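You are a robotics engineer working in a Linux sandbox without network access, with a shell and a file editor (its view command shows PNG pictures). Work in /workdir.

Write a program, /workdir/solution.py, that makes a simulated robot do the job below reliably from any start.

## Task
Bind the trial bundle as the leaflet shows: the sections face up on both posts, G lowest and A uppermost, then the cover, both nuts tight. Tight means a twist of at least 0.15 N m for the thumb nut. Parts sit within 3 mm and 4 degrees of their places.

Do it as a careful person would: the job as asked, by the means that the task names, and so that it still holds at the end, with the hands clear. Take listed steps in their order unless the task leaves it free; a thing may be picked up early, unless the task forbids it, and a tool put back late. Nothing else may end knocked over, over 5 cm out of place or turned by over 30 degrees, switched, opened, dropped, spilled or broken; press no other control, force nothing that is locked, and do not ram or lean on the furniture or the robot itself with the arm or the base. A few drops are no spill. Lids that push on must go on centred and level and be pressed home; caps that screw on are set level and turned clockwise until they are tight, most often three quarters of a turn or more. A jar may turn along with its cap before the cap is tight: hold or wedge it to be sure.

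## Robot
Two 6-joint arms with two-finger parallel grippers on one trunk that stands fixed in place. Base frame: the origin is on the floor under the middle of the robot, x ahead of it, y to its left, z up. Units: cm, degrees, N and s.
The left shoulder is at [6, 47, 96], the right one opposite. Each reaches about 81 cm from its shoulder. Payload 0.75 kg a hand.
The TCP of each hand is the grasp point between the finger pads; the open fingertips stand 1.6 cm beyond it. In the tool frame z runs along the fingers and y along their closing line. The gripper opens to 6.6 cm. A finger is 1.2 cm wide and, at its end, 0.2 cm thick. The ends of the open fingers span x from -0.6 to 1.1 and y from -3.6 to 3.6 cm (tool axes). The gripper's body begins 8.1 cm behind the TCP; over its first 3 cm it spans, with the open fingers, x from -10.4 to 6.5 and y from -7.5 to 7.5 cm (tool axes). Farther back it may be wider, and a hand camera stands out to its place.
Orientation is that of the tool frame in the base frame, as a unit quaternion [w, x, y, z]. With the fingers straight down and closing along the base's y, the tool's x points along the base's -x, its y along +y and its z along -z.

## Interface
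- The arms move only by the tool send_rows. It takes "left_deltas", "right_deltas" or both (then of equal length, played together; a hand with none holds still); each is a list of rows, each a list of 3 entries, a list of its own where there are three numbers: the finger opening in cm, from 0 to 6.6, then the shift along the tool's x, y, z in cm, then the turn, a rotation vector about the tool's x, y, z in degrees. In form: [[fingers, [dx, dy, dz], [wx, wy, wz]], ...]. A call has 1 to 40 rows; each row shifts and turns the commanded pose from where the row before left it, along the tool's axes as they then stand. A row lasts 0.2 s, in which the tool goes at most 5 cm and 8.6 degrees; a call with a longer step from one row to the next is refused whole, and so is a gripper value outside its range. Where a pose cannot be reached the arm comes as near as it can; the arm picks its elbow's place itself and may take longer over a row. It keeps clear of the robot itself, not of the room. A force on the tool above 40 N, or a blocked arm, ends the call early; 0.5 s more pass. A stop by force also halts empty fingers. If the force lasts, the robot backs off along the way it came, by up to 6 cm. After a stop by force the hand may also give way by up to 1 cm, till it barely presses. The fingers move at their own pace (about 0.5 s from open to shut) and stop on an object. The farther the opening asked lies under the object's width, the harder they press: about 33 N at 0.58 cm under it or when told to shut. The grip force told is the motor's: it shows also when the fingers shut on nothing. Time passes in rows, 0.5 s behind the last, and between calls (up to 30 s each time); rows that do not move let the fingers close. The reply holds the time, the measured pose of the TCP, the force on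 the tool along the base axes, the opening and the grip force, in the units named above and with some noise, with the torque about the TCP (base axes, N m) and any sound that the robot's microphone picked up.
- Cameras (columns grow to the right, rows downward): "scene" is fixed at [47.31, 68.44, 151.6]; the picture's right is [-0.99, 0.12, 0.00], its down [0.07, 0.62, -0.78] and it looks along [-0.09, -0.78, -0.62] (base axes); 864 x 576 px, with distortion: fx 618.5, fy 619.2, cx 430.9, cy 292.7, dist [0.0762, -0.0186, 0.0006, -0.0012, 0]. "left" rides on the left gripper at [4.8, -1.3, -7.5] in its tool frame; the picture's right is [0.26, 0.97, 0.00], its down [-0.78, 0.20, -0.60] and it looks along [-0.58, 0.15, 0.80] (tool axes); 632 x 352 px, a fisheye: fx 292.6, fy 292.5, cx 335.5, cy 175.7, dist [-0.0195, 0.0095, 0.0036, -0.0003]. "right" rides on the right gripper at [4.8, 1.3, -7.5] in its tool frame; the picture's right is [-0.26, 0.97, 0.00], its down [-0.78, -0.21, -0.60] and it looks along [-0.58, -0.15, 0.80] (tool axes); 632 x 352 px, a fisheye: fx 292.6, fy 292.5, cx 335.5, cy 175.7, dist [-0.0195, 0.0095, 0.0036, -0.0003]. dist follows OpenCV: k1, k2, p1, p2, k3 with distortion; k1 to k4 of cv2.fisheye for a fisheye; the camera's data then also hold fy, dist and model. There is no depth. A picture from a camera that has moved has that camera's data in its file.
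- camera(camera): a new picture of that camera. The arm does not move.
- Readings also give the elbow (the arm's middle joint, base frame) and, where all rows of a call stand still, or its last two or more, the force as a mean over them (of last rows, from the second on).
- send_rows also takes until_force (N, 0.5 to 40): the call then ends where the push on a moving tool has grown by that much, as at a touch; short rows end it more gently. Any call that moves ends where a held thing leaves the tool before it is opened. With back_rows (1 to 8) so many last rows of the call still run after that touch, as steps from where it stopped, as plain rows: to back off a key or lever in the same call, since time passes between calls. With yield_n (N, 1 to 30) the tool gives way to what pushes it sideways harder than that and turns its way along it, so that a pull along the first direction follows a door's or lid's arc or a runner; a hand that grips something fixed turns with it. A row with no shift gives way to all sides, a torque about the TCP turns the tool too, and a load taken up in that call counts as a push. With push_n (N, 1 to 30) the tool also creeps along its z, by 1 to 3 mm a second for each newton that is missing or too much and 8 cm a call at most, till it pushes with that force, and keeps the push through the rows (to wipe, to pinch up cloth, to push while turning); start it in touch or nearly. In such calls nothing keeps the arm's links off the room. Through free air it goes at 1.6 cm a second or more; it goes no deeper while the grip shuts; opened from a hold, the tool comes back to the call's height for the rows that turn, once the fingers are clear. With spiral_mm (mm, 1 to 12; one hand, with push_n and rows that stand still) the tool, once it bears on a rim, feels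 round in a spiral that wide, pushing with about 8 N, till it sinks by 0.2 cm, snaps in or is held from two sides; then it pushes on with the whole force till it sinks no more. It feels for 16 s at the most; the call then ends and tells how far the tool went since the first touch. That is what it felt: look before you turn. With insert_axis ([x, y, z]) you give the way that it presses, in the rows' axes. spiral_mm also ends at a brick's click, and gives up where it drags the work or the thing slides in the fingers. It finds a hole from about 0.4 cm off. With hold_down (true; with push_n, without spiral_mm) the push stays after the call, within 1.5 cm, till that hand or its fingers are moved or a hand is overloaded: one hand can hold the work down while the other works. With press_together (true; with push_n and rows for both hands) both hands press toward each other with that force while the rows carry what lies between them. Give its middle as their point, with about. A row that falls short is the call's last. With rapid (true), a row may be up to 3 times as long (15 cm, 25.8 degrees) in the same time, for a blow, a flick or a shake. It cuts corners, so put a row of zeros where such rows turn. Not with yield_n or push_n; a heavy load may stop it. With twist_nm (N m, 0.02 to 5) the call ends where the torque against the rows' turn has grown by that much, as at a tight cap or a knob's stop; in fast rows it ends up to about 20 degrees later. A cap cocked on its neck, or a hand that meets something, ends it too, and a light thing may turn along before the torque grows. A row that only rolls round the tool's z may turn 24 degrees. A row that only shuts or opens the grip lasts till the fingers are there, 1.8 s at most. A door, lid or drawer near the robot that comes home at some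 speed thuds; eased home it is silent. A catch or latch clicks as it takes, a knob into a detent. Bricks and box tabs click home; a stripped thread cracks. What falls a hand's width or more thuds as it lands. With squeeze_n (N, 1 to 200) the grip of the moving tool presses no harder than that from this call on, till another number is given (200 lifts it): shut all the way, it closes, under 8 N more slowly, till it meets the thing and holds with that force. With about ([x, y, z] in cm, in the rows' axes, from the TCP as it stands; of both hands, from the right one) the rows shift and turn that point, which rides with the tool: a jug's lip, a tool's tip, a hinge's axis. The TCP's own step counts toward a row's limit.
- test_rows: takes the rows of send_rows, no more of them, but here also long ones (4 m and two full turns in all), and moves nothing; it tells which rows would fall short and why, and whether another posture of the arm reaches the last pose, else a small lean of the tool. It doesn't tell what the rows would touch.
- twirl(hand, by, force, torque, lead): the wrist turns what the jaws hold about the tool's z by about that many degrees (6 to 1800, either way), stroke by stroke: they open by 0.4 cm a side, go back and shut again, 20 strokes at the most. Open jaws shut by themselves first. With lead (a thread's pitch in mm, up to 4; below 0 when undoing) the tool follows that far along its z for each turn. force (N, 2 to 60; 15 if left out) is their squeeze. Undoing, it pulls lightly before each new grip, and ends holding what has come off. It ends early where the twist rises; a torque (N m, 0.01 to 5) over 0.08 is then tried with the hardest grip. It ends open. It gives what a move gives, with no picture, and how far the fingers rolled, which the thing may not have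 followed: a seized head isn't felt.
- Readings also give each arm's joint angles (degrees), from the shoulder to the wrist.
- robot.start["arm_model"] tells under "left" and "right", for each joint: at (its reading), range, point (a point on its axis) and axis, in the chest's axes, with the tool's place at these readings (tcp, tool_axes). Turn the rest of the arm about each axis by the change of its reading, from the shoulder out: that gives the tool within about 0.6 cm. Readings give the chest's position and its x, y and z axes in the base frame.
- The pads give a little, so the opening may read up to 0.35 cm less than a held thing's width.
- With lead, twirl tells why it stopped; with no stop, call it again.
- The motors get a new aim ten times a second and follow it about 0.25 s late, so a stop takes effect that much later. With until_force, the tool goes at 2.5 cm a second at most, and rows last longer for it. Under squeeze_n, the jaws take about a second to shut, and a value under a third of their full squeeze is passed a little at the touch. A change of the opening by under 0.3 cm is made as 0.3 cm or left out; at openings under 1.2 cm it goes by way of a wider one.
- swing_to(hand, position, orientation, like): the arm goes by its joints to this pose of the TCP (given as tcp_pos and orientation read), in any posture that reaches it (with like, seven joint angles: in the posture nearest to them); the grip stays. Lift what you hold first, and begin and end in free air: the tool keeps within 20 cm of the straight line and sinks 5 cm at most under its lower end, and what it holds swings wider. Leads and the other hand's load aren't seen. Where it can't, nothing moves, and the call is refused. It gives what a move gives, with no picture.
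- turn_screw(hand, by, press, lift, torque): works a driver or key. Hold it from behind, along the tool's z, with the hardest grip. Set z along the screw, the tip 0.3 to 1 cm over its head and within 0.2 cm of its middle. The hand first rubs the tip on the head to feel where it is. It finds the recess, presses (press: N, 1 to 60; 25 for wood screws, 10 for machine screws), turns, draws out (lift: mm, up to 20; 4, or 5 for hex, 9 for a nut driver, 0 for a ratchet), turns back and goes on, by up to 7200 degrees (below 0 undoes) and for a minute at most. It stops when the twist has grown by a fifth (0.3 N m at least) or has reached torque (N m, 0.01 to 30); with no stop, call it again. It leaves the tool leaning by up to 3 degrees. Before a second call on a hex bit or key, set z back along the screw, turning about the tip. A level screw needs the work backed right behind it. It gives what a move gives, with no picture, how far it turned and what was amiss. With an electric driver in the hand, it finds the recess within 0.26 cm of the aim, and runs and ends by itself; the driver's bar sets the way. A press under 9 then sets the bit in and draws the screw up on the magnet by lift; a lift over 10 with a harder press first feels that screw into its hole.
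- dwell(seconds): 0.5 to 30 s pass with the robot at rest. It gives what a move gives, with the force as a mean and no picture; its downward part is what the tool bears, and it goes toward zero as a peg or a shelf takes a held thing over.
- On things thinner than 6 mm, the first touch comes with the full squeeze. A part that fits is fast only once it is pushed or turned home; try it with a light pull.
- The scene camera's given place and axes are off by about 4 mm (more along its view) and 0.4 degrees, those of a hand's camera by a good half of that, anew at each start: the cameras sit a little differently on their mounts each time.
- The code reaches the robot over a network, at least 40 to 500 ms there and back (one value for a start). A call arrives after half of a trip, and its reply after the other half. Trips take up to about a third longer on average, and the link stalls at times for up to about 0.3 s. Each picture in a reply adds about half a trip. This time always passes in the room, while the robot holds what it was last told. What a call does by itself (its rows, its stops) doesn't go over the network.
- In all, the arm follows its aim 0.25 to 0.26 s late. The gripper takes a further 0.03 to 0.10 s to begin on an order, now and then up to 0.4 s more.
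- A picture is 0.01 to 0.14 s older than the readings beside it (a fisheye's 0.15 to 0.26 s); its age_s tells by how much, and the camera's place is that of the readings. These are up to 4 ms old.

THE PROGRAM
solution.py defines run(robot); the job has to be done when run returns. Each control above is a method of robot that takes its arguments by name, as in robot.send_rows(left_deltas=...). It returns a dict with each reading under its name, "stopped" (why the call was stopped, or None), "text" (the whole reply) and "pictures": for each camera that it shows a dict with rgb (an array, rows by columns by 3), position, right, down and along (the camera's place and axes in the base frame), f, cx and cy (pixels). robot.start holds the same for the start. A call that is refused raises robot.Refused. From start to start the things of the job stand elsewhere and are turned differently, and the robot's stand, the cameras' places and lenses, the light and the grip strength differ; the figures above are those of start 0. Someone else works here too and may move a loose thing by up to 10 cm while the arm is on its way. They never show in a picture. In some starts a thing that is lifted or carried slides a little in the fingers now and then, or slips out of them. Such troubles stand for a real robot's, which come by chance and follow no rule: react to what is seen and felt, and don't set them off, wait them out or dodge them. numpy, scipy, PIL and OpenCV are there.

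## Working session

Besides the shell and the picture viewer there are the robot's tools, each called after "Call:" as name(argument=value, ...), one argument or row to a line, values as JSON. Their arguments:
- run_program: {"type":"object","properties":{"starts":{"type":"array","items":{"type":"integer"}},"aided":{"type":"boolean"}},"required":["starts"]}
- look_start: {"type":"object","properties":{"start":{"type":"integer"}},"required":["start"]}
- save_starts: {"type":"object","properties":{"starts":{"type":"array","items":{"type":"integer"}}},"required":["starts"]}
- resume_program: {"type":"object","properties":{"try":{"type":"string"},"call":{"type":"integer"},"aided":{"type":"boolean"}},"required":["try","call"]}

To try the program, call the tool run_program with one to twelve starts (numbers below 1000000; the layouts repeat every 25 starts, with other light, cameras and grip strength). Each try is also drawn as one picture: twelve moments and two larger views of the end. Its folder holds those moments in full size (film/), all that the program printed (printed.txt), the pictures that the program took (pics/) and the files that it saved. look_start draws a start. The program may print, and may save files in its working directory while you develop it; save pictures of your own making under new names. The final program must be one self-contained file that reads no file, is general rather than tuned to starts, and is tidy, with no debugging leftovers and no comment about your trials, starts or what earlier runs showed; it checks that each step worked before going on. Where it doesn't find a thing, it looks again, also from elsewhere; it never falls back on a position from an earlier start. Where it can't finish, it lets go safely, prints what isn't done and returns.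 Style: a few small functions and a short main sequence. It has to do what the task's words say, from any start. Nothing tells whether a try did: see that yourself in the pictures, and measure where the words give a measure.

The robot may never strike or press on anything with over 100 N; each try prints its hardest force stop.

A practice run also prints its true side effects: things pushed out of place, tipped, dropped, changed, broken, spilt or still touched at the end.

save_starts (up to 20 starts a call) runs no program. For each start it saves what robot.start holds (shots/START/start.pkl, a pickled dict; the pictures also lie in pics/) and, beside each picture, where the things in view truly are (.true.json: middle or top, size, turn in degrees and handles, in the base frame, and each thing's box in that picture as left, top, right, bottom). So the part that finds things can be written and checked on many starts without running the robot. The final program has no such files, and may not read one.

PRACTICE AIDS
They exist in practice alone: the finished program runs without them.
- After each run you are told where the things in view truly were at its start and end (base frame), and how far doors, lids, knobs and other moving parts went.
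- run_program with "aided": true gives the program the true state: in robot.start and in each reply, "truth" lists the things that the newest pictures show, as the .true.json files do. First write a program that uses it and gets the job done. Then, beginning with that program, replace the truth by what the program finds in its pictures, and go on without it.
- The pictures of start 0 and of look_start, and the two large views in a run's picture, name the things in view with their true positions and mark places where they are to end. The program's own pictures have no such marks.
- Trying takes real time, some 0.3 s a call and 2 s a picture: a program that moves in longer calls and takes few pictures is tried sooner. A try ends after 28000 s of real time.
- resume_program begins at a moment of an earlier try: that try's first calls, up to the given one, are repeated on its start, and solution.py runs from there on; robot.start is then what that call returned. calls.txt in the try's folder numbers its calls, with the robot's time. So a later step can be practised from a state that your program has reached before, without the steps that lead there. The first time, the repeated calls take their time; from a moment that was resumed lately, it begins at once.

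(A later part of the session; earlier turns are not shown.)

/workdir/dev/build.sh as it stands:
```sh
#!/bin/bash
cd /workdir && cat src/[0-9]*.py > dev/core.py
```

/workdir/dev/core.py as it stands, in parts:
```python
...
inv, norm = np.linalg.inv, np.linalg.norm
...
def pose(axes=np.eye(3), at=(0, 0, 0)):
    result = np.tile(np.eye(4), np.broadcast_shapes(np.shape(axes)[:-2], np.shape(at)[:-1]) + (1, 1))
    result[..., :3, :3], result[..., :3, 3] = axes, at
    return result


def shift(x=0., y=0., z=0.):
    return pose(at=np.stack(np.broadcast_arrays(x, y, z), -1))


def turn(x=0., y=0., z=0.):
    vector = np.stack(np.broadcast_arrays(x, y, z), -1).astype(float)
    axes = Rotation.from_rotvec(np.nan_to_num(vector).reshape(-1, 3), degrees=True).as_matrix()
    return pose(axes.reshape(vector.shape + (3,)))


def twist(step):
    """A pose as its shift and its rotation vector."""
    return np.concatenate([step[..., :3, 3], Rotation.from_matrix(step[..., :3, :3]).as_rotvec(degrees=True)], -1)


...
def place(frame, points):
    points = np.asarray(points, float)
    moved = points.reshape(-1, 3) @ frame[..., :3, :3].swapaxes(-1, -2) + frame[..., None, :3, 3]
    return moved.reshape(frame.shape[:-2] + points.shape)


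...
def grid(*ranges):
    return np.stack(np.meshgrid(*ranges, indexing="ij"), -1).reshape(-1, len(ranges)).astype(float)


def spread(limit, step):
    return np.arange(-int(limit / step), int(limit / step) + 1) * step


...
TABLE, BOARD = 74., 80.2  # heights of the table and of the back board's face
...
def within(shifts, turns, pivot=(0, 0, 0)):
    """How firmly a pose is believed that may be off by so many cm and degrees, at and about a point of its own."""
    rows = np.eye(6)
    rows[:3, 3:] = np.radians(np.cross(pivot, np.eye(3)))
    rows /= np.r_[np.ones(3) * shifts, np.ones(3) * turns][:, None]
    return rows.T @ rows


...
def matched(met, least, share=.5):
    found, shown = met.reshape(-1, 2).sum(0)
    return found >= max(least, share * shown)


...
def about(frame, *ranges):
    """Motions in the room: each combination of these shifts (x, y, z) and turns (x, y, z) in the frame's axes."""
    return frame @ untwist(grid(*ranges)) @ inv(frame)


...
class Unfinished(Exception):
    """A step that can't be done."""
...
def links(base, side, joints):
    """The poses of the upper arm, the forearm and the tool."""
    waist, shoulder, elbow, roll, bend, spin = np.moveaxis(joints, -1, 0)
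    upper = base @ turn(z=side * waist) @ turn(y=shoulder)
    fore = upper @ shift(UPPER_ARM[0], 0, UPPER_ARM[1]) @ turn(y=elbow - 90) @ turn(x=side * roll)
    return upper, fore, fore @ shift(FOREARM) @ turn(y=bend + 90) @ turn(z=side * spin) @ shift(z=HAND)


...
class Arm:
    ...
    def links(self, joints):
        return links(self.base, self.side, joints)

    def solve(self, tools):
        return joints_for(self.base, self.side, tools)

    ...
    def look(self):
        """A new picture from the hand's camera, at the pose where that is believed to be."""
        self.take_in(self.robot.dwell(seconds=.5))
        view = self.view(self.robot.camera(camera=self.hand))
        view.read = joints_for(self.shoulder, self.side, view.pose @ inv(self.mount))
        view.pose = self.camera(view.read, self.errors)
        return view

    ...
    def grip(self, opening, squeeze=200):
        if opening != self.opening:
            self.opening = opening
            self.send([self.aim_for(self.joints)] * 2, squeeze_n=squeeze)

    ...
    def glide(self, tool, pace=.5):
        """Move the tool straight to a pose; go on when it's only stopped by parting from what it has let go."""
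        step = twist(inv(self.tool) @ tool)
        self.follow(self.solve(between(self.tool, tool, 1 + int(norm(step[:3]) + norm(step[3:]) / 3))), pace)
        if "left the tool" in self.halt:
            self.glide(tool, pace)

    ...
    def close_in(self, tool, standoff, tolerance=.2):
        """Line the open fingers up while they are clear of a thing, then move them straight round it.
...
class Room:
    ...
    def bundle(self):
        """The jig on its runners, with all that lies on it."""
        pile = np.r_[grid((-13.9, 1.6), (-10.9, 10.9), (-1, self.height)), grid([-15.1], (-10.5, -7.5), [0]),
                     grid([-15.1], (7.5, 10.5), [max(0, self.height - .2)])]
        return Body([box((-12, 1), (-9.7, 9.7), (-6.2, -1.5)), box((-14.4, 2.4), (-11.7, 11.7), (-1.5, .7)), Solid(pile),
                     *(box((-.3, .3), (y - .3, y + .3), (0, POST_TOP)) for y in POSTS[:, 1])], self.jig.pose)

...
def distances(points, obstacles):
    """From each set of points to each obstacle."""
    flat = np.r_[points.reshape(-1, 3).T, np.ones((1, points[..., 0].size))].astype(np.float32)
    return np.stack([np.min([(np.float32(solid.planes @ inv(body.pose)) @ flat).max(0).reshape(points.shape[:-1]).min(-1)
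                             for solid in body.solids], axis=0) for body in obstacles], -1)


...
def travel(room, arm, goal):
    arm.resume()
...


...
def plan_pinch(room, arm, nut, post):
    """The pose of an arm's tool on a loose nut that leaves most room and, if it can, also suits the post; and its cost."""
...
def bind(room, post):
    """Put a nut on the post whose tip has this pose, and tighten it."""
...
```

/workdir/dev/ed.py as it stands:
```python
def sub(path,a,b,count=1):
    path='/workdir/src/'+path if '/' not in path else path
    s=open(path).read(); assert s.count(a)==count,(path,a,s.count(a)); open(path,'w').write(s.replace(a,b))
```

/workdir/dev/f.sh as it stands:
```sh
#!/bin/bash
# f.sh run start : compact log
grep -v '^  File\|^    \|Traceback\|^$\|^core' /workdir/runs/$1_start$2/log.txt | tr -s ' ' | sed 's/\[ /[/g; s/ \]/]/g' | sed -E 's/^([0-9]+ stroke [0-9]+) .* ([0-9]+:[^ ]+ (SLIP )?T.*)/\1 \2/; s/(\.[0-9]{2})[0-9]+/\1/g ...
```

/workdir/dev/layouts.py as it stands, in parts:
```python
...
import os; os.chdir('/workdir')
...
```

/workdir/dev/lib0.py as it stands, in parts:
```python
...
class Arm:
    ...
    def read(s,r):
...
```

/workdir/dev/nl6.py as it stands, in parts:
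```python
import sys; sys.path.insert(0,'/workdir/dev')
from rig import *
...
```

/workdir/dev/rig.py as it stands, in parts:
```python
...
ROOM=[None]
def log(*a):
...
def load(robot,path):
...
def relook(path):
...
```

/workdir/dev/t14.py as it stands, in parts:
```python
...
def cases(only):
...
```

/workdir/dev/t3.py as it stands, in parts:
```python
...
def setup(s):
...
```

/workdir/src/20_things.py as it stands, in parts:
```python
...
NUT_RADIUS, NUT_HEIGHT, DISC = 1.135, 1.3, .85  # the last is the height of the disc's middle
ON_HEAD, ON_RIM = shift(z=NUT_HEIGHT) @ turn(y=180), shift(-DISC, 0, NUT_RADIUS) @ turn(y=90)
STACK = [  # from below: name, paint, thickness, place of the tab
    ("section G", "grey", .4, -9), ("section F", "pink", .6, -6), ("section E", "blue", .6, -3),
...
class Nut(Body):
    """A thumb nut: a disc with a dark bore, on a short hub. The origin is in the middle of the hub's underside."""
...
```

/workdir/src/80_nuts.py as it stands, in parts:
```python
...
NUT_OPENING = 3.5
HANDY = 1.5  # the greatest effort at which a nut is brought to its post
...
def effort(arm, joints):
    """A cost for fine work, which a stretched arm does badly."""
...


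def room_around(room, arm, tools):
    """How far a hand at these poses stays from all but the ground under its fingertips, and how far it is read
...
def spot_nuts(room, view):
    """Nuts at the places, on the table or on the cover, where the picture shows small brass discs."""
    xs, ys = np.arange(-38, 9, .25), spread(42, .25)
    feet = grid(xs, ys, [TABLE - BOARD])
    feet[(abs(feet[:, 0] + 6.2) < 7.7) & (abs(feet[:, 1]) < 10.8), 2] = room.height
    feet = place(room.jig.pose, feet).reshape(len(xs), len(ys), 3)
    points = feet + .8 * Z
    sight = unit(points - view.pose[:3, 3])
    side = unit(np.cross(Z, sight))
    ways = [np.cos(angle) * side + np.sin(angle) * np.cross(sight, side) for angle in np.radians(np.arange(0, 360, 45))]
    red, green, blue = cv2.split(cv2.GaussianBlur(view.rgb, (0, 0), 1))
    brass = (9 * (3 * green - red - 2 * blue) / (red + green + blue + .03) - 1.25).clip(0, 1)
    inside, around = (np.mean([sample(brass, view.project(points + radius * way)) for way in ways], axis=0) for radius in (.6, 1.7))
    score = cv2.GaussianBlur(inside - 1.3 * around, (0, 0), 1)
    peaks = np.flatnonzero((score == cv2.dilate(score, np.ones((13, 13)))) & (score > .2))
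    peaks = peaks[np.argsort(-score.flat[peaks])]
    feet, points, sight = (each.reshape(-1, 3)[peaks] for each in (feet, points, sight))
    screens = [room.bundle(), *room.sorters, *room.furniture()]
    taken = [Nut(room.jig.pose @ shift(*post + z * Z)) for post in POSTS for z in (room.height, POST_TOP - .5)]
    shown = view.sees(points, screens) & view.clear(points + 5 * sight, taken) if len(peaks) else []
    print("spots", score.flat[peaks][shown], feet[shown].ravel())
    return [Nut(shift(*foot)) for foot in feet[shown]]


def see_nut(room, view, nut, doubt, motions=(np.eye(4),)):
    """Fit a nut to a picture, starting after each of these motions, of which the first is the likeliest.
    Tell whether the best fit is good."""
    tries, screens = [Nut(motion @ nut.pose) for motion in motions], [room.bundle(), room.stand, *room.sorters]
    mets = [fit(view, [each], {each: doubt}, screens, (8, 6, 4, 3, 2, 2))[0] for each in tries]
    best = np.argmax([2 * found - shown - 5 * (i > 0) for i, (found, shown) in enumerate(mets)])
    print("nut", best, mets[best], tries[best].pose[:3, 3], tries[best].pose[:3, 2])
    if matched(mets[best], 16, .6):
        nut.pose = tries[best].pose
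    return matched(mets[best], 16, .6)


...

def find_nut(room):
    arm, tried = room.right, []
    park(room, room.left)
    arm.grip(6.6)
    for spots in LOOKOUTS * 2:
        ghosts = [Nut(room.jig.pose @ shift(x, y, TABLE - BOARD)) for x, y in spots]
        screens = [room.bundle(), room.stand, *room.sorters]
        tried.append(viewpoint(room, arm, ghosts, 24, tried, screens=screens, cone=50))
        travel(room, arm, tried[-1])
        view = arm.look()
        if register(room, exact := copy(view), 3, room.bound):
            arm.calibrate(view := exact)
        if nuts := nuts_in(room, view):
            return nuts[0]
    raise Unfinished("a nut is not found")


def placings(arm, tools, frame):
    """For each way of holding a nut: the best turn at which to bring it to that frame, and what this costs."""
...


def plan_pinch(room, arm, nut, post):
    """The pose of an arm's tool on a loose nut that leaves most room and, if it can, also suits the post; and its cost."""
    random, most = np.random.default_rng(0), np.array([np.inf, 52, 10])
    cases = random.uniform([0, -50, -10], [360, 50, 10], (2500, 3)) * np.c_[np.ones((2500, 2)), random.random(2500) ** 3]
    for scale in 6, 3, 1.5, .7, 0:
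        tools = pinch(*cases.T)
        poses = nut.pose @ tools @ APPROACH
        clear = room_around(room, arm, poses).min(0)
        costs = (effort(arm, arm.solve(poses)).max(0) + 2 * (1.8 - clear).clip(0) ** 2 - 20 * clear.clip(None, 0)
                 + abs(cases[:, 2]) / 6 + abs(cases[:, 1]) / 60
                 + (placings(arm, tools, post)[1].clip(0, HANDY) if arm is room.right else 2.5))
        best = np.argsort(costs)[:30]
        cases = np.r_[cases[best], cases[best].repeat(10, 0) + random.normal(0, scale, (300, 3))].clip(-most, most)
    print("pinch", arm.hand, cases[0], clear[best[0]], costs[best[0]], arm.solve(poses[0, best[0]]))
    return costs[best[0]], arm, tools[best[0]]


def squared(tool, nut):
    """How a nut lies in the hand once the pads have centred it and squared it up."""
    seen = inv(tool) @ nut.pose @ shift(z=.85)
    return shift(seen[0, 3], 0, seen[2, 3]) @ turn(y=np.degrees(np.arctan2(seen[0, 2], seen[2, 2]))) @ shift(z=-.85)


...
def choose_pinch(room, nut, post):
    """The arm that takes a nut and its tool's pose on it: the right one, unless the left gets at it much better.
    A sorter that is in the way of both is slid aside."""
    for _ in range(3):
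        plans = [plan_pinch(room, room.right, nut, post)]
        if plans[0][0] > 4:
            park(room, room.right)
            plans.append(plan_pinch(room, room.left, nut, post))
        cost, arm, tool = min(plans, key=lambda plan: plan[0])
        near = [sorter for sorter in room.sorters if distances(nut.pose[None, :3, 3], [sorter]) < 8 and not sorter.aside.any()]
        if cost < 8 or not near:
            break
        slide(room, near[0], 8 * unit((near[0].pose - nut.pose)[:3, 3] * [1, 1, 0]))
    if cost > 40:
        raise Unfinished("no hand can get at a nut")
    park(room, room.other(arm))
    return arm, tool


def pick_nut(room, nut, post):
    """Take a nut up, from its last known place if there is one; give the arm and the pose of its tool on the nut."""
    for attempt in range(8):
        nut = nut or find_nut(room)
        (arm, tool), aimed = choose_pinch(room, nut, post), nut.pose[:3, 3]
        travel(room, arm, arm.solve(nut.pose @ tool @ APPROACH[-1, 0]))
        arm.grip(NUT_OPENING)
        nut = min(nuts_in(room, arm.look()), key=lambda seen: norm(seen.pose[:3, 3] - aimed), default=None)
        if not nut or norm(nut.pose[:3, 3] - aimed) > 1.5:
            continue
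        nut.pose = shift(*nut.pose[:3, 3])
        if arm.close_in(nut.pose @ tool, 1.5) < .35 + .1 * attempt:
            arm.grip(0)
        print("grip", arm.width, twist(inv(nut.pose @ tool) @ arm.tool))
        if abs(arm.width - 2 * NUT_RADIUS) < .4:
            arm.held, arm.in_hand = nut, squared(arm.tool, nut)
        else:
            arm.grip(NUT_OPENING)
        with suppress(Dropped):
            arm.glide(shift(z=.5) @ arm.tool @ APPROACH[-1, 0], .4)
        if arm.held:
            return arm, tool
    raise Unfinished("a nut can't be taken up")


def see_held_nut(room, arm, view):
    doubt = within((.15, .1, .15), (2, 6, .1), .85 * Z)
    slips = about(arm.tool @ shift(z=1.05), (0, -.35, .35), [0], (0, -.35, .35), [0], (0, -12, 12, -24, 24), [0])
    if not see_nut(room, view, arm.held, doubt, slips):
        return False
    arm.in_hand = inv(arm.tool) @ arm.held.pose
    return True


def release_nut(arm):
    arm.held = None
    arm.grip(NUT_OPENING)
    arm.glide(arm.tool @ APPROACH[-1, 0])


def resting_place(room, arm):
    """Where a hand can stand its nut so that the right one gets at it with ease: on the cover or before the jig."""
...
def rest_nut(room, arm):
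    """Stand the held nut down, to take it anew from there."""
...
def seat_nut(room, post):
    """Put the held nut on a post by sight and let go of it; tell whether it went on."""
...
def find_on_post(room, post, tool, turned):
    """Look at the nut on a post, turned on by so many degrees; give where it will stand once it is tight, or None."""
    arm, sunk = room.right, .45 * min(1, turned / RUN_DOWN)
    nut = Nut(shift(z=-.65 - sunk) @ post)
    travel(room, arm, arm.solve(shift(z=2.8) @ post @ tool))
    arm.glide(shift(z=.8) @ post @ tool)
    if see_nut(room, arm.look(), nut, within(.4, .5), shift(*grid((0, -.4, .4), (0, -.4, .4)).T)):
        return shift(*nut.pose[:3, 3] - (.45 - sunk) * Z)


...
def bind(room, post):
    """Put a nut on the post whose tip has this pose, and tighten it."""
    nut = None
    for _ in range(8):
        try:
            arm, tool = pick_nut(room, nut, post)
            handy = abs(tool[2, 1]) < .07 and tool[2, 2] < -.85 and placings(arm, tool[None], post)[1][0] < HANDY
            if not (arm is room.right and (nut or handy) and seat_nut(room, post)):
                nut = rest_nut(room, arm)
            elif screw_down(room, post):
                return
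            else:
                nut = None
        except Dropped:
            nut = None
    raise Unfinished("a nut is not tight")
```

View /workdir/view/a.png

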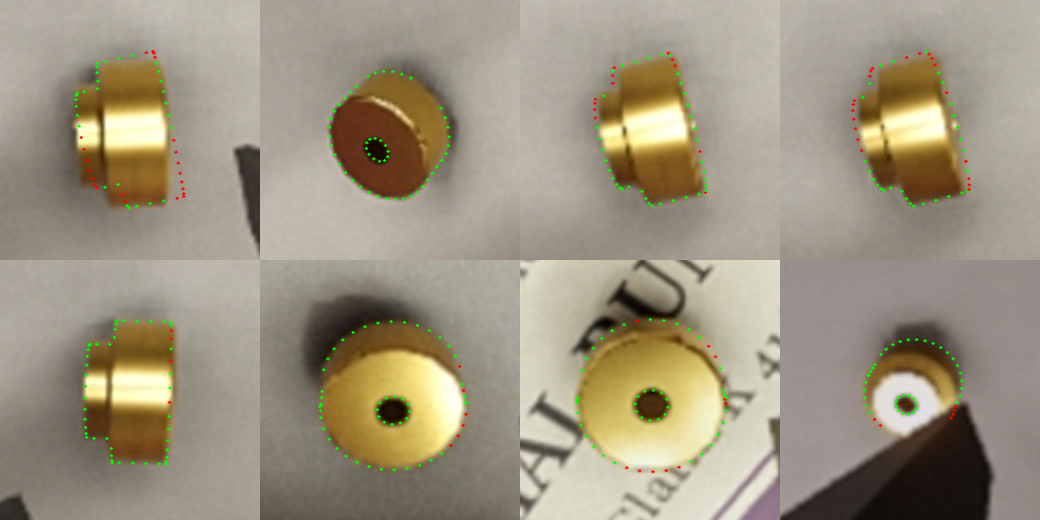

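```bash
cd /workdir; python3 - <<'E'
import sys; sys.path.insert(0,'dev')
from ed import sub
F='src/80_nuts.py'
sub('src/20_things.py','''ON_HEAD, ON_RIM = shift(z=NUT_HEIGHT) @ turn(y=180), shift(-DISC, 0, NUT_RADIUS) @ turn(y=90)
''','''STANCES = [np.eye(4), shift(z=NUT_HEIGHT) @ turn(y=180),  # of a nut: upright, upside down, on its rim
           *turn(z=np.arange(0, 360, 20)) @ shift(-DISC, 0, NUT_RADIUS) @ turn(y=90)]
''')
sub(F,'''    """Nuts at the places, on the table or on the cover, where the picture shows small brass discs."""''','''    """The places, on the table or on the cover, where the picture shows small brass discs."""''')
sub(F,'''    return [Nut(shift(*foot)) for foot in feet[shown]]''','''    return [shift(*foot) for foot in feet[shown][:4]]''')
s=open(F).read()
a=s.index('def see_nut('); b=s.index('def find_nut(')
s=s[:a]+'''def see_nut(room, view, frames, doubt):
    """The nut that fits a picture best, starting from each of these poses, of which the first is the likeliest.
    None if the fit is poor."""
    nuts, screens = [Nut(frame) for frame in frames], [room.bundle(), room.stand, *room.sorters]
    for nut in nuts:
        nut.met = fit(view, [nut], {nut: doubt}, screens, (8, 6, 4, 3, 2, 2))[0]
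    best = max(nuts, key=lambda nut: nut.met @ (2, -1) + 5 * (nut is nuts[0]))
    print("nut", nuts.index(best), best.met, best.pose[:3, 3], best.pose[:3, 2]) if best.pose[2, 2] > .5 else 0
    return best if matched(best.met, 16, .6) else None


def nuts_in(room, view, axis=Z):
    """The loose nuts that a picture shows, each in the stance that fits best; in doubt, with the given axis."""
    for foot in spot_nuts(room, view):
        nuts = []
        for stance in STANCES:
            up, steps = abs(stance[2, :3]), (0, -.4, .4, -.8, .8) if stance[2, 2] > .5 else (0, -.5, .5)
            nuts.append(see_nut(room, view, shift(*grid(steps, steps).T) @ foot @ stance, within(.6 - .45 * up, .5 + 25 * up)))
        if any(nuts):
            print("stance", [int(nut.met @ (2, -1)) if nut else 0 for nut in nuts])
            yield max(filter(None, nuts), key=lambda nut: nut.met @ (2, -1) + 5 * (nut.pose[:3, 2] @ axis > .9))


'''+s[b:]
open(F,'w').write(s)
sub(F,'''        if nuts := nuts_in(room, view):
            return nuts[0]''','''        for nut in nuts_in(room, view):
            return Nut(nut.foot)''')
sub(F,'''    """The pose of an arm's tool on a loose nut that leaves most room and, if it can, also suits the post; and its cost."""
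    random, most = np.random.default_rng(0), np.array([np.inf, 52, 10])''','''    """The pose of an arm's tool on a loose nut that leaves most room and, if it can, also suits the post; and its cost.
    A nut that has fallen over is taken across its disc, and as far as may be from its top."""
    random, most, axis = np.random.default_rng(0), np.array([np.inf, 52, 10]), nut.pose[:3, 2]''')
sub(F,'''        poses = nut.pose @ tools @ APPROACH
        clear = room_around(room, arm, poses).min(0)
        costs = (effort(arm, arm.solve(poses)).max(0) + 2 * (1.8 - clear).clip(0) ** 2 - 20 * clear.clip(None, 0)
                 + abs(cases[:, 2]) / 6 + abs(cases[:, 1]) / 60
                 + (placings(arm, tools, post)[1].clip(0, HANDY) if arm is room.right else 2.5))
''','''        poses = nut.foot @ tools @ APPROACH
        clear = room_around(room, arm, poses).min(0)
        costs = (effort(arm, arm.solve(poses)).max(0) + 2 * (1.8 - clear).clip(0) ** 2 - 20 * clear.clip(None, 0)
                 + abs(cases[:, 2]) / 6 + abs(cases[:, 1]) / 60
                 + (placings(arm, tools, post)[1].clip(0, HANDY) if arm is room.right else 2.5))
        if axis[2] < .5:
            costs += 15 * abs(tools[:, :3, 1] @ axis) + 10 * (tools[:, :3, 2] @ axis + 1.4 * axis[2] + .8)
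''')
sub(F,'''    seen = inv(tool) @ nut.pose @ shift(z=.85)
    return shift(seen[0, 3], 0, seen[2, 3]) @ turn(y=np.degrees(np.arctan2(seen[0, 2], seen[2, 2]))) @ shift(z=-.85)''','''    seen = inv(tool) @ nut.pose @ shift(z=DISC)
    return shift(seen[0, 3], 0, seen[2, 3]) @ turn(y=np.degrees(np.arctan2(seen[0, 2], seen[2, 2]))) @ shift(z=-DISC)''')
s=open(F).read()
a=s.index('def pick_nut('); b=s.index('def release_nut(')
s=s[:a]+'''def pick_nut(room, nut, post):
    """Take a nut up, from its last known place if there is one; give the arm and the pose of its tool on the nut."""
    for attempt in range(8):
        aimed = nut or find_nut(room)
        arm, tool = choose_pinch(room, aimed, post)
        travel(room, arm, arm.solve(aimed.foot @ tool @ APPROACH[-1, 0]))
        arm.grip(NUT_OPENING)
        nut = min(nuts_in(room, arm.look(), aimed.pose[:3, 2]), key=lambda seen: norm(seen.foot - aimed.foot), default=None)
        if not nut or norm(nut.foot - aimed.foot) > 1.5 or nut.pose[:3, 2] @ aimed.pose[:3, 2] < .97:
            continue
        if arm.close_in(nut.foot @ tool, 1.5) < .35 + .1 * attempt:
            arm.grip(0)
        print("grip", arm.width, twist(inv(nut.foot @ tool) @ arm.tool))
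        if abs(arm.width - 2 * NUT_RADIUS) < .4:
            arm.held, arm.in_hand = copy(nut), squared(arm.tool, nut)
        else:
            arm.grip(NUT_OPENING)
        with suppress(Dropped):
            arm.glide(shift(z=.5) @ arm.tool @ APPROACH[-1, 0], .4)
        if arm.held:
            return arm, inv(nut.pose) @ nut.foot @ tool
    raise Unfinished("a nut can't be taken up")


def see_held_nut(room, arm, view):
    slips = about(arm.tool @ shift(z=1.05), (0, -.35, .35), [0], (0, -.35, .35), [0], (0, -12, 12, -24, 24), [0])
    if seen := see_nut(room, view, slips @ arm.held.pose, within((.15, .1, .15), (2, 6, .1), DISC * Z)):
        arm.held.pose, arm.in_hand = seen.pose, inv(arm.tool) @ seen.pose
    return seen


'''+s[b:]
open(F,'w').write(s)
sub(F,'''    nut = Nut(shift(z=-.65 - sunk) @ post)
    travel(''','''    starts = shift(*grid((0, -.4, .4), (0, -.4, .4), [-.65 - sunk]).T) @ post
    travel(''')
sub(F,'''    if see_nut(room, arm.look(), nut, within(.4, .5), shift(*grid((0, -.4, .4), (0, -.4, .4)).T)):''','''    if nut := see_nut(room, arm.look(), starts, within(.4, .5)):''')
E
grep -n "def resting_place" -A24 src/80_nuts.py
```

```text
211:def resting_place(room, arm):
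212-    """Where a hand can stand its nut so that the right one gets at it with ease: on the cover or before the jig."""
213-    spots = [[-8, 0, room.height]] if arm is room.right else grid((-28, -25, -22), spread(21, 3), [TABLE - BOARD])
214-    frames = (room.jig.pose @ shift(*np.transpose(spots))[:, None] @ turn(z=np.arange(0, 360, 15))).reshape(-1, 4, 4)
215-    tools, crowding = frames @ inv(arm.in_hand), [room.stand, *room.sorters]
216-    costs = effort(arm, arm.solve(tools)) + (2 - room_around(room, arm, tools)).clip(0) ** 2
217-    costs += (9 - distances(frames[:, None, :3, 3] + 5 * Z, crowding).min(-1)).clip(0) / 2
218-    return frames[np.argmin(costs + norm(frames[:, :3, 3] - room.right.shoulder[:3, 3], axis=1) / 20)]
219-
220-
221-def rest_nut(room, arm):
222-    """Stand the held nut down, to take it anew from there."""
223-    nut, frame = arm.held, resting_place(room, arm)
224-    travel(room, arm, arm.solve(shift(z=3) @ frame @ inv(arm.in_hand)))
225-    see_held_nut(room, arm, arm.look())
226-    arm.settle(shift(z=.3) @ frame @ inv(arm.in_hand), .4, point=arm.in_hand[:3, 3])
227-    arm.glide(shift(z=frame[2, 3] - .1 - nut.pose[2, 3]) @ arm.tool, .07)
228-    release_nut(arm)
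229-    park(room, room.left)
230-    return Nut(shift(*frame[:3, 3]))
231-
232-
233-def sight_post(room, view, post, others):
234-    """Where a post's tip is for the right arm, from a picture of its own camera."""
235-    tries = []
```

```bash
cd /workdir; python3 - <<'E'
import sys; sys.path.insert(0,'dev')
from ed import sub
F='src/80_nuts.py'
sub(F,'''            return arm, inv(nut.pose) @ nut.foot @ tool''','''            return arm, tool''')
s=open(F).read()
a=s.index('def resting_place('); b=s.index('def rest_nut(')
s=s[:a]+'''def resting_place(room, arm):
    """Where a hand can stand its nut so that the right one gets at it with ease: on the cover or before the jig.
    A nut that had fallen over is turned as far as may be, so that it topples upright."""
    spots = [[-8, 0, room.height]] if arm is room.right else grid((-28, -25, -22), spread(21, 3), [TABLE - BOARD])
    leans = [inv(Nut(lean).foot) @ lean for lean in turn(y=spread(100 * (arm.held.pose[2, 2] < .5), 10))]
    frames = room.jig.pose @ shift(*np.transpose(spots))[:, None] @ turn(z=np.arange(0, 360, 15))
    frames = (frames[:, :, None] @ leans).reshape(-1, 4, 4)
    frames = frames[np.argsort(effort(arm, arm.solve(frames @ inv(arm.in_hand))))[:1500]]
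    tools, crowding = frames @ inv(arm.in_hand), [room.stand, *room.sorters]
    clear = room_around(room, arm, tools)
    costs = effort(arm, arm.solve(tools)) + (2 - clear).clip(0) ** 2 + 20 * (.5 - clear).clip(0) - 10 * frames[:, 2, 2]
    costs += (9 - distances(frames[:, None, :3, 3] + 5 * Z, crowding).min(-1)).clip(0) / 2
    i = np.argmin(costs + norm(frames[:, :3, 3] - room.right.shoulder[:3, 3], axis=1) / 20)  # dbg
    print("rest", frames[i, :3, 2], tools[i, :3, 2], clear[i], arm.solve(tools[i]))
    return frames[np.argmin(costs + norm(frames[:, :3, 3] - room.right.shoulder[:3, 3], axis=1) / 20)]


'''+s[b:]
open(F,'w').write(s)
sub(F,'''    return Nut(shift(*frame[:3, 3]))''','''    return Nut(Nut(frame).foot)''')
sub(F,'''            if not (arm is room.right and (nut or handy) and seat_nut(room, post)):''','''            if not (arm is room.right and arm.held.pose[2, 2] > .5 and (nut or handy) and seat_nut(room, post)):''')
sub(F,'''    nut = None
    for _ in range(8):''','''    nut = None
    for _ in range(10):''')
E
dev/build.sh; cat dev/dry.py | head -70; ls runs/050_start529/*.pkl | tr '\n' ' ' | sed 's/runs.050_start529.//g'; dev/f.sh 050 529 | sed -n '/n0 at/,$p' | head -40
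```

```text
"""kinematic dry run with ideal perception: finds planning failures"""
import os; os.environ['OMP_NUM_THREADS']=os.environ['OPENBLAS_NUM_THREADS']='1'
from t3 import *
import traceback
LOG=[]
def follow(arm,path,pace=1.,**k):
    path=np.atleast_2d(path); st=arm.strain(path)
    if not np.isfinite(st).all(): LOG.append(f'LIMIT {arm.hand} {sys._getframe(1).f_code.co_name}<{sys._getframe(2).f_code.co_name}:{sys._getframe(2).f_lineno} {path[np.argmax(st)].round()}')
    full=np.vstack([arm.joints,path]); STAT[0]+=abs(np.diff(full,axis=0)).max(1).sum()
    if sys._getframe(1).f_code.co_name=='glide' and abs(np.diff(full,axis=0)).max()>12: LOG.append(f'JUMP {arm.hand} {sys._getframe(2).f_code.co_name}:{sys._getframe(2).f_lineno}')
    arm.told=links(arm.shoulder,arm.side,path[-1]-arm.errors[:6])[2]
    if arm.held: arm.held.pose=arm.tool@arm.in_hand
    return True
STAT=[0]
def grip(arm,o,squeeze=200): arm.opening=o; arm.width=o or .3
def clasp(arm,plate): arm.width=plate.thickness; arm.opening=0; arm.held,arm.in_hand=plate,inv(arm.tool)@plate.pose; return True
def look(arm):
    v=arm.view(arm.robot.start); v.pose=arm.tool@arm.mount; v.read=arm.joints; v.scatter=np.eye(6); return v
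core.Arm.halt=""; core.Arm.follow=follow; core.Arm.settle=lambda a,t,*r,**k:follow(a,[a.solve(t)])*0; core.Arm.grip=grip; core.Arm.look=look; core.Arm.resume=lambda a:None; core.Arm.calibrate=lambda a,v:a.sightings.append(0)
core.clasp=clasp; core.register=lambda *a:True; core.see_held=lambda *a:True
core.fit=lambda view,shown,*a,**k:np.full((len(shown),2),99)
core.fit_sorter=lambda v,s,l:np.full((len(s.plates),2),99)
core.print=lambda *a,**k:None
_route=core.route
def route(arm,goal,obs,margin):
    if margin<3: LOG.append(f"margin {margin} "+"<".join(f.name for f in traceback.extract_stack()[::-1][2:6]))
    return _route(arm,goal,obs,margin)
core.route=route
HAND=[]; _h=core.hand_over; core.hand_over=lambda *a:(HAND.append(1),_h(*a))
_w=core.watch_posts
def w(room,p,t):
    v=_w(room,p,t); e=place(inv(room.jig.pose),v.pose[:3,3])-5.25*Z
    g=inv(room.right.in_hand); LOG.append(f"{p.name[-1]}{'h' if HAND else ''} {g[1,3]:.0f}/{np.degrees(np.arctan2(g[1,2],g[0,2])):.0f}{'f'*int(g[2,1]<0)}"); HAND.clear()
    return v
core.watch_posts=w; core.press_down=lambda *a:LOG.append("press")
def dry(s,what):
    room=setup(s); true=room.sorters; frames={x:x.pose for x in true}; jig=room.jig.pose; room.sorters=[]; room.unseen=Room(room.robot).unseen; nuts,room.nuts=room.nuts,[]
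    for a in(room.left,room.right): a.take_in(room.robot.start)
    def fj(r): r.put_jig(jig); return True
    core.find_jig=fj
    def spot(v,c,pl):
        x=min(true,key=lambda x:norm(x.pose[:3,3]-c)); return Sorter(x.pose,x.plates)
    core.spot_sorter=spot
    LOG.clear(); STAT[0]=0; t=time.time(); at='survey'
    try:
        core.survey(room)
        for p in room.plates: at=p.name; core.lay(room,p)
    except Unfinished as e: LOG.append(f'!! {at}: {e} '+'<'.join(f.name for f in traceback.extract_tb(e.__traceback__)[::-1][:4]))
    print(s,f'{time.time()-t:.0f}s travel {STAT[0]:.0f}',*LOG,sep=' | ',flush=True)
if __name__=='__main__':
    for s in eval(sys.argv[1]): dry(s,0)
ck_A.pkl ck_B.pkl ck_C.pkl ck_D.pkl ck_E.pkl ck_F.pkl ck_G.pkl ck_n0.pkl ck_n1.pkl ck_r.pkl ck_survey.pkl look013.pkl look017.pkl look022.pkl look028.pkl look032.pkl look036.pkl look040.pkl look045.pkl look051.pkl look057.pkl look061.pkl look076.pkl look080.pkl look089.pkl look092.pkl look095.pkl look101.pkl look108.pkl look124.pkl look128.pkl look133.pkl look140.pkl look145.pkl look148.pkl look151.pkl look157.pkl look164.pkl look180.pkl look199.pkl look203.pkl look210.pkl look213.pkl look216.pkl look222.pkl look229.pkl look245.pkl look249.pkl look256.pkl look261.pkl look264.pkl look267.pkl look273.pkl look280.pkl look295.pkl look299.pkl look308.pkl look313.pkl look316.pkl look327.pkl look332.pkl look335.pkl look338.pkl look344.pkl look351.pkl look367.pkl look371.pkl look380.pkl look383.pkl look386.pkl look392.pkl look399.pkl look417.pkl look436.pkl look440.pkl look451.pkl look456.pkl look459.pkl look470.pkl look473.pkl look476.pkl look482.pkl look489.pkl look505.pkl look509.pkl look516.pkl look523.pkl look526.pkl look529.pkl look535.pkl look542.pkl look547.pkl look558.pkl look567.pkl look574.pkl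 look686.pkl look691.pkl look702.pkl look706.pkl look711.pkl look715.pkl look719.pkl look724.pkl look729.pkl look733.pkl look737.pkl look742.pkl look753.pkl look762.pkl look769.pkl == n0 at call 681 cpu 52
686 spots [0.32] [29.75 -24.73 74.]
686 nut 0 [54 54] [29.71 -25.22 73.99] [-0. -0. 1.] 
686 pinch right [349.86 -5.93 0.03] 1.72 0.30 [45.87 20.82 129.4 -10.69 26.8 65.45]
691 spots [0.92] [29.5 -25.23 74.]
691 nut 0 [53 54] [29.54 -25.24 73.93] [0. -0. 1.] T[29.5, -24.7][74.0, 75.3] y165 t0
695 closed [-0.03 0.01 -0.06]
696 grip 2.18 [0.04 -0.03 -0.04 0.39 0.49 -0.18]
 STOP 697 send_rows stopped in row 4 (right hand): the held thing left the tool; the commanded pose is now the measured one [('cos
697 pinch right [168.37 0.23 0.01] 2.38 0.08 [43.91 13.24 126.23 -0.46 40.7 -114.17]
702 spots [0.42] [29.26 -18.73 74.]
702 nut 4 [34 44] [29.09 -18.41 74.] [-0. 0. 1.] 
702 pinch right [348.41 -5.95 0.01] 1.79 0.20 [54.23 26.16 118.26 -9.74 33.47 73.85]
706 spots [0.91] [28.76 -18.23 74.]
706 nut 0 [28 54] [28.78 -18.31 73.97] [0. -0. 1.] T[28.8, -17.9][74.0, 75.3] y-88 t180
711 spots [0.52] [29.01 -17.73 74.]
711 nut 13 [31 54] [29.13 -18.22 73.96] [-0. -0. 1.] 
715 spots [] []
719 spots [0.72] [28.76 -18.48 74.]
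719 nut 0 [40 54] [28.75 -18.41 73.99] [-0. -0. 1.] 
719 pinch right [349.19 -5.66 -0.] 1.75 0.19 [54.05 25.7 119.16 -9.36 33.08 72.61]
724 spots [0.91] [28.76 -18.23 74.]
724 nut 5 [31 54] [28.65 -18.3 73.91] [0. -0. 1.] T[28.8, -17.9][74.0, 75.3] y-88 t180
729 spots [0.54] [29.01 -17.73 74.]
729 nut 1 [32 54] [29.03 -18.17 73.97] [0. -0. 1.] 
733 spots [] []
737 spots [0.71] [28.76 -18.48 74.]
737 nut 6 [46 54] [28.79 -18.39 73.96] [-0. -0. 1.] 
737 pinch right [335.94 -6.16 -0.06] 1.72 0.20 [54.83 26.41 117.97 -10.55 34.94 87.51]
742 spots [0.91] [28.76 -18.23 74.]
742 nut 5 [40 54] [28.7 -18.33 73.9] [0. -0. 1.] T[28.8, -17.9][74.0, 75.3] y-88 t180
746 closed [-0. 0.15 -0.08]
747 grip 2.04 [-0.05 0.17 -0.06 -0.37 0.02 0.18]
753 nut 25 [29 40] [50.81 -15.99 85.89] [0.02 0.01 1.] T[50.7, -15.4][86.4, 87.7] y-35 t179
753 post 1 [57 63 17 19 0 0] [0.06 -0.23 -0.05]
762 nut 6 [28 34] [50.1 -16.59 84.05] [-0.17 -0.1 0.98] T[49.7, -16.0][84.8, 86.1] y-36 t180
762 seat [0.27 0.16 -1.36] T[49.7, -16.0][84.8, 86.1] y-36 t180
764 strokes 0 [555 260]
769 nut 6 [40 54] [49.85 -16.56 84.42] [-0. 0. 1.] T[49.7, -16.0][84.8, 86.1] y-36 t180
775 stroke 295 295:0.16/0.1/2.18 T[49.8, -15.9][84.7, 86.0] y29 t180
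```

```bash
cd /workdir; cat > dev/nl7.py <<'E'
import os; os.environ['OMP_NUM_THREADS']=os.environ['OPENBLAS_NUM_THREADS']='1'
from t3 import *
from multiprocessing import Pool
core.print=lambda *a:None
def one(s):
    room=setup(s); room.stack+=room.plates; room.unseen=[]
    for x in room.sorters: x.plates=[]
    for a in room.left,room.right: a.told=a.links(PARKED)[2]
    post=room.jig.pose@shift(0,-4,POST_TOP); arm=room.right; out=[]
    for spot in (-20,-3,TABLE-BOARD),(-7,2,room.height):
        for st in 1,2,7,11:
            nut=Nut(shift(*place(room.jig.pose,spot))@STANCES[st]); arm.held=None
            c,_,tool=plan_pinch(room,arm,nut,post); T=nut.foot@tool
            arm.held,arm.in_hand=nut,squared(T,nut); f=resting_place(room,arm); t=f@inv(arm.in_hand)
            out.append(f"c{c:.0f} p{np.degrees(np.arccos(-T[2,2])):.0f}/{abs(T[:3,1]@nut.pose[:3,2])*57:.0f} r{np.degrees(np.arccos(-t[2,2])):.0f} L{np.degrees(np.arccos(f[2,2].clip(-1,1))):.0f}")
    return f"{s} x{room.jig.pose[0,3]:.0f} "+' | '.join(out)
if __name__=='__main__':
    for r in Pool(2).map(one,[0,1,2,4,7,9,12,16,20,23]): print(r)
E
cd dev; time python3 nl7.py
```

```text
0 x60 c1 p52/0 r68 L60 | c10 p4/0 r64 L30 | c7 p50/10 r42 L0 | c2 p52/0 r38 L0 | c1 p52/0 r58 L70 | c12 p17/0 r67 L40 | c12 p18/0 r68 L40 | c1 p52/0 r38 L0
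1 x55 c2 p52/0 r68 L60 | c9 p3/0 r63 L30 | c7 p53/9 r40 L0 | c4 p34/0 r46 L10 | c1 p52/0 r58 L70 | c5 p21/0 r59 L10 | c2 p47/0 r43 L0 | c1 p52/0 r38 L0
2 x60 c1 p52/0 r68 L60 | c9 p5/0 r55 L40 | c7 p52/9 r40 L0 | c2 p52/0 r38 L0 | c1 p52/0 r58 L70 | c8 p6/0 r64 L20 | c6 p28/0 r54 L10 | c1 p52/0 r38 L0
4 x50 c4 p17/0 r73 L90 | c9 p4/0 r64 L30 | c10 p37/2 r44 L10 | c6 p15/0 r55 L20 | c1 p52/0 r58 L70 | c5 p26/0 r54 L10 | c3 p44/0 r46 L0 | c1 p52/0 r38 L0
7 x50 c4 p20/0 r70 L90 | c9 p3/0 r63 L30 | c10 p30/5 r53 L10 | c6 p15/0 r55 L20 | c1 p52/0 r58 L70 | c4 p33/0 r47 L10 | c2 p52/0 r38 L0 | c1 p52/0 r38 L0
9 x60 c1 p52/0 r68 L60 | c9 p5/0 r55 L40 | c7 p52/9 r40 L0 | c2 p52/0 r38 L0 | c1 p52/0 r58 L70 | c8 p6/0 r64 L20 | c6 p28/0 r54 L10 | c1 p52/0 r38 L0
12 x45 c6 p1/0 r81 L100 | c10 p1/0 r59 L30 | c25 p1/6 r61 L30 | c10 p1/0 r61 L30 | c1 p52/0 r58 L70 | c4 p31/0 r49 L10 | c4 p36/0 r44 L10 | c1 p52/0 r38 L0
16 x50 c4 p17/0 r73 L90 | c9 p4/0 r64 L30 | c10 p37/2 r44 L10 | c6 p15/0 r55 L20 | c1 p52/0 r58 L70 | c5 p26/0 r54 L10 | c3 p44/0 r46 L0 | c1 p52/0 r38 L0
20 x45 c6 p1/0 r81 L100 | c10 p1/0 r59 L30 | c25 p1/6 r61 L30 | c10 p1/0 r61 L30 | c1 p52/0 r58 L70 | c4 p31/0 r49 L10 | c4 p36/0 r44 L10 | c1 p52/0 r38 L0
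23 x55 c2 p52/0 r68 L60 | c9 p3/0 r63 L30 | c7 p51/9 r41 L0 | c3 p34/0 r46 L10 | c1 p52/0 r58 L70 | c7 p6/0 r64 L20 | c6 p25/0 r57 L10 | c1 p52/0 r38 L0
real	0m41.890s
user	0m54.362s
sys	0m7.488s
```

```bash
cd /workdir; cat >> dev/rig.py <<'E'
def load_look(robot,d,n):
    start=load(robot,f'{d}/ck_survey.pkl').robot; start.n=n; room=relook(f'{d}/look{n:03d}.pkl')[0]
    room.robot=room.left.robot=room.right.robot=start; ROOM[0]=room; return room
E
cat > solution.py <<'E'
import sys; sys.path.insert(0,'/workdir/dev')
import os; os.environ['OMP_NUM_THREADS']=os.environ['OPENBLAS_NUM_THREADS']='1'
from rig import *
def run(robot):
    room=load_look(robot,'runs/050_start529',702)
    core.screw_down=lambda *a:True
    try:
        bind(room,room.jig.pose@shift(*(POSTS[1]+POST_TOP*Z))); print('DONE')
    except Exception as e:
        log(traceback.format_exc()); print('FAIL',room.robot.n,repr(e),'<'.join(f.name for f in traceback.extract_tb(e.__traceback__)[::-1][:6]))
E
```

```text
(no output)
```

Call:
resume_program(
  try="runs/050_start529",
  call=702,
  aided=true,
)

```text
start 529: the program ran to its end; ended at 1393 s after 89 calls; force stops 0; side effects: none; picture: runs/051_start529/film.png
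truly, at the start (base frame, cm): costs section middle [44.4, 4.7, 83.5], turned -145.0 degrees; exhibits section middle [52.2, -45.3, 83.5], turned -35.0 degrees; letters section middle [38.1, 13.7, 83.5], turned -145.0 degrees; reports section middle [45.9, -54.3, 83.5], turned -35.0 degrees; statements section middle [47.6, 0.2, 83.5], turned -145.0 degrees; orders section middle [49.1, -49.8, 83.5], turned -35.0 degrees; pleadings section middle [41.3, 9.2, 83.5], turned -145.0 degrees; front cover middle [42.7, -58.8, 83.1], turned -35.0 degrees; thumb nut middle [31.6, -11.5, 74.6], turned -71.0 degrees; thumb nut middle [29.5, -24.7, 74.6], turned 165.0 degrees; paper sorter middle [47.5, -52.0, 76.5], turned -125.0 degrees; paper sorter middle [42.8, 7.0, 76.5], turned -55.0 degrees
truly, at the end (base frame, cm): costs section middle [42.8, -20.0, 80.5], turned -90.0 degrees; exhibits section middle [42.8, -20.1, 81.0], turned -90.0 degrees; letters section middle [42.8, -20.1, 81.6], turned -90.0 degrees; reports section middle [42.9, -20.0, 82.2], turned -90.0 degrees; statements section middle [42.8, -20.1, 82.8], turned -90.0 degrees; orders section middle [42.8, -20.0, 83.4], turned -90.0 degrees; pleadings section middle [42.8, -20.0, 83.8], turned -90.0 degrees; front cover middle [43.6, -20.1, 84.2], turned -90.0 degrees; thumb nut middle [49.7, -24.1, 84.9], turned -113.0 degrees; thumb nut middle [49.7, -16.1, 85.4], turned -81.0 degrees; back board middle [43.5, -20.0, 82.7], turned -90.0 degrees; leaflet middle [73.8, -21.6, 87.3], turned -87.0 degrees; paper sorter middle [42.8, 7.0, 76.5], turned -55.0 degrees; paper sorter middle [47.5, -52.1, 76.5], turned -125.0 degrees
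DONE
```

```bash
cd /workdir; dev/f.sh 051 529 150
```

```text
707 spots [0.65] [29.26 -17.98 74.]
707 nut 0 [44 54] [29.13 -18.29 73.97] [-0. -0. 1.] 
707 stance [34, 52, 14, 33, 27, 31, 27, 20, 25, 21, 16, 16, 25, 22, 0, 21, 0, 16, 27, 19]
707 pinch right [351.25 -5.65 -0.05] 1.73 0.21 [54.02 26.18 118.26 -9.02 33.3 70.22]
712 spots [0.91] [28.76 -18.23 74.]
712 nut 0 [32 54] [28.79 -18.34 73.97] [0. 0. 1.] T[28.8, -17.9][74.0, 75.3] y-88 t180
712 stance [0, 54, 0, 0, 0, 0, 0, 0, 0, 0, 0, 0, 0, 10, 0, 0, 0, 0, 0, 0]
712 pinch right [332.61 -9.61 -0.] 1.73 4.11 [56.89 26.86 117.43 -16.29 35.82 97.54]
714 pinch left [291.46 -35.82 -0.02] 0.07 11.81 [71.05 63.84 48.95 -2.78 31.45 4.41]
718 spots [0.89] [28.76 -18.23 74.]
718 nut 10 [28 54] [28.81 -18.27 73.99] [0. -0. 1.] T[28.8, -17.9][74.0, 75.3] y-88 t180
718 stance [0, 54, 0, 0, 0, 0, 0, 0, 12, 13, 0, 0, 0, 0, 0, 0, 0, 0, 0, 0]
722 closed [-0.09 -0.07 -0.05]
723 grip 2.07 [-0.08 -0.09 -0.01 0.13 -0.16 0.]
724 rest [0.98 -0. -0.17] [0.94 -0. -0.34] 1.03 [60.01 26.98 129.45 -109.84 60.12 -23.47]
735 pinch right [140.44 -0.02 0.] 3.39 0.04 [36.65 25.69 92.84 0.15 61.48 -103.85]
739 spots [0.48] [41.51 -20.51 84.2]
739 nut 10 [27 54] [41.91 -20.33 84.22] [0. 0. 1.] T[41.4, -19.7][83.9, 86.9] y91 t90
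739 stance [0, 0, 36, 19, 14, 0, 11, 0, 0, 0, 0, 13, 15, 0, 0, 0, 0, 0, 0, 14]
739 pinch right [181.47 -30.79 -0.21] 3.09 4.24 [30.11 45.38 63.01 14.64 98.88 -152.7]
741 pinch left [302.74 -52. -5.94] 1.44 33.04 [61.94 68.36 27.78 -0.08 31.62 7.61]
745 spots [0.95] [41.76 -20.26 84.2]
745 nut 0 [33 54] [41.6 -20.27 84.21] [-0. -0. 1.] T[41.4, -19.7][83.9, 86.9] y91 t90
745 stance [12, 0, 49, 41, 0, 13, 15, 0, 13, 0, 0, 35, 11, 0, 0, 0, 23, 12, 0, 41]
751 closed [-0.01 -0.02 0.02]
752 grip 2.04 [-0.02 -0.02 0.03 -0.12 -0.39 -0.21]
753 rest [0.15 -0.09 0.98] [0.65 -0.38 -0.66] 2.06 [57.45 28.13 105.39 -58.74 61.48 -55.49]
757 nut 0 [30 39] [41.46 -20.35 87.09] [0.18 -0.1 0.98] T[41.5, -19.8][86.9, 88.7] y38 t11
763 pinch right [140.44 -0.02 0.] 3.39 0.04 [36.65 25.69 92.84 0.15 61.48 -103.85]
767 spots [0.85] [41.76 -20.51 84.2]
767 nut 0 [48 52] [41.57 -20.46 84.24] [-0. -0. 1.] T[41.3, -19.8][84.3, 85.6] y38 t0
767 stance [44, 26, 15, 10, 0, 14, 12, 21, 19, 0, 13, 11, 11, 0, 0, 15, 12, 0, 0, 12]
771 closed [0.09 -0.03 0.01]
772 grip 2.07 [0.16 -0.04 -0.16 -0.55 0.06 -0.33]
778 nut 0 [33 40] [50.51 -16.15 86.21] [0.01 0.01 1.] T[50.4, -15.4][86.5, 87.8] y-77 t0
778 post 1 [62 71 18 18 0 0] [0.03 -0.29 -0.11]
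 RUB 787 it sank and bears again, or is held fro [0.1, 0.07, -0.54]
ch
789 nut 5 [29 39] [49.93 -16.76 84.37] [-0.01 -0.01 1.] T[49.8, -16.1][84.8, 86.1] y-81 t0
789 seat [0.13 0.06 -0.97] T[49.8, -16.1][84.8, 86.1] y-81 t0
```

```bash
cd /workdir; cp dev/sol_main.py solution.py; rm -rf keep/src_051; cp -r src keep/src_051; df -h . | tail -1
```

```text
/dev/vda        252G   22G   60G  27% /
```

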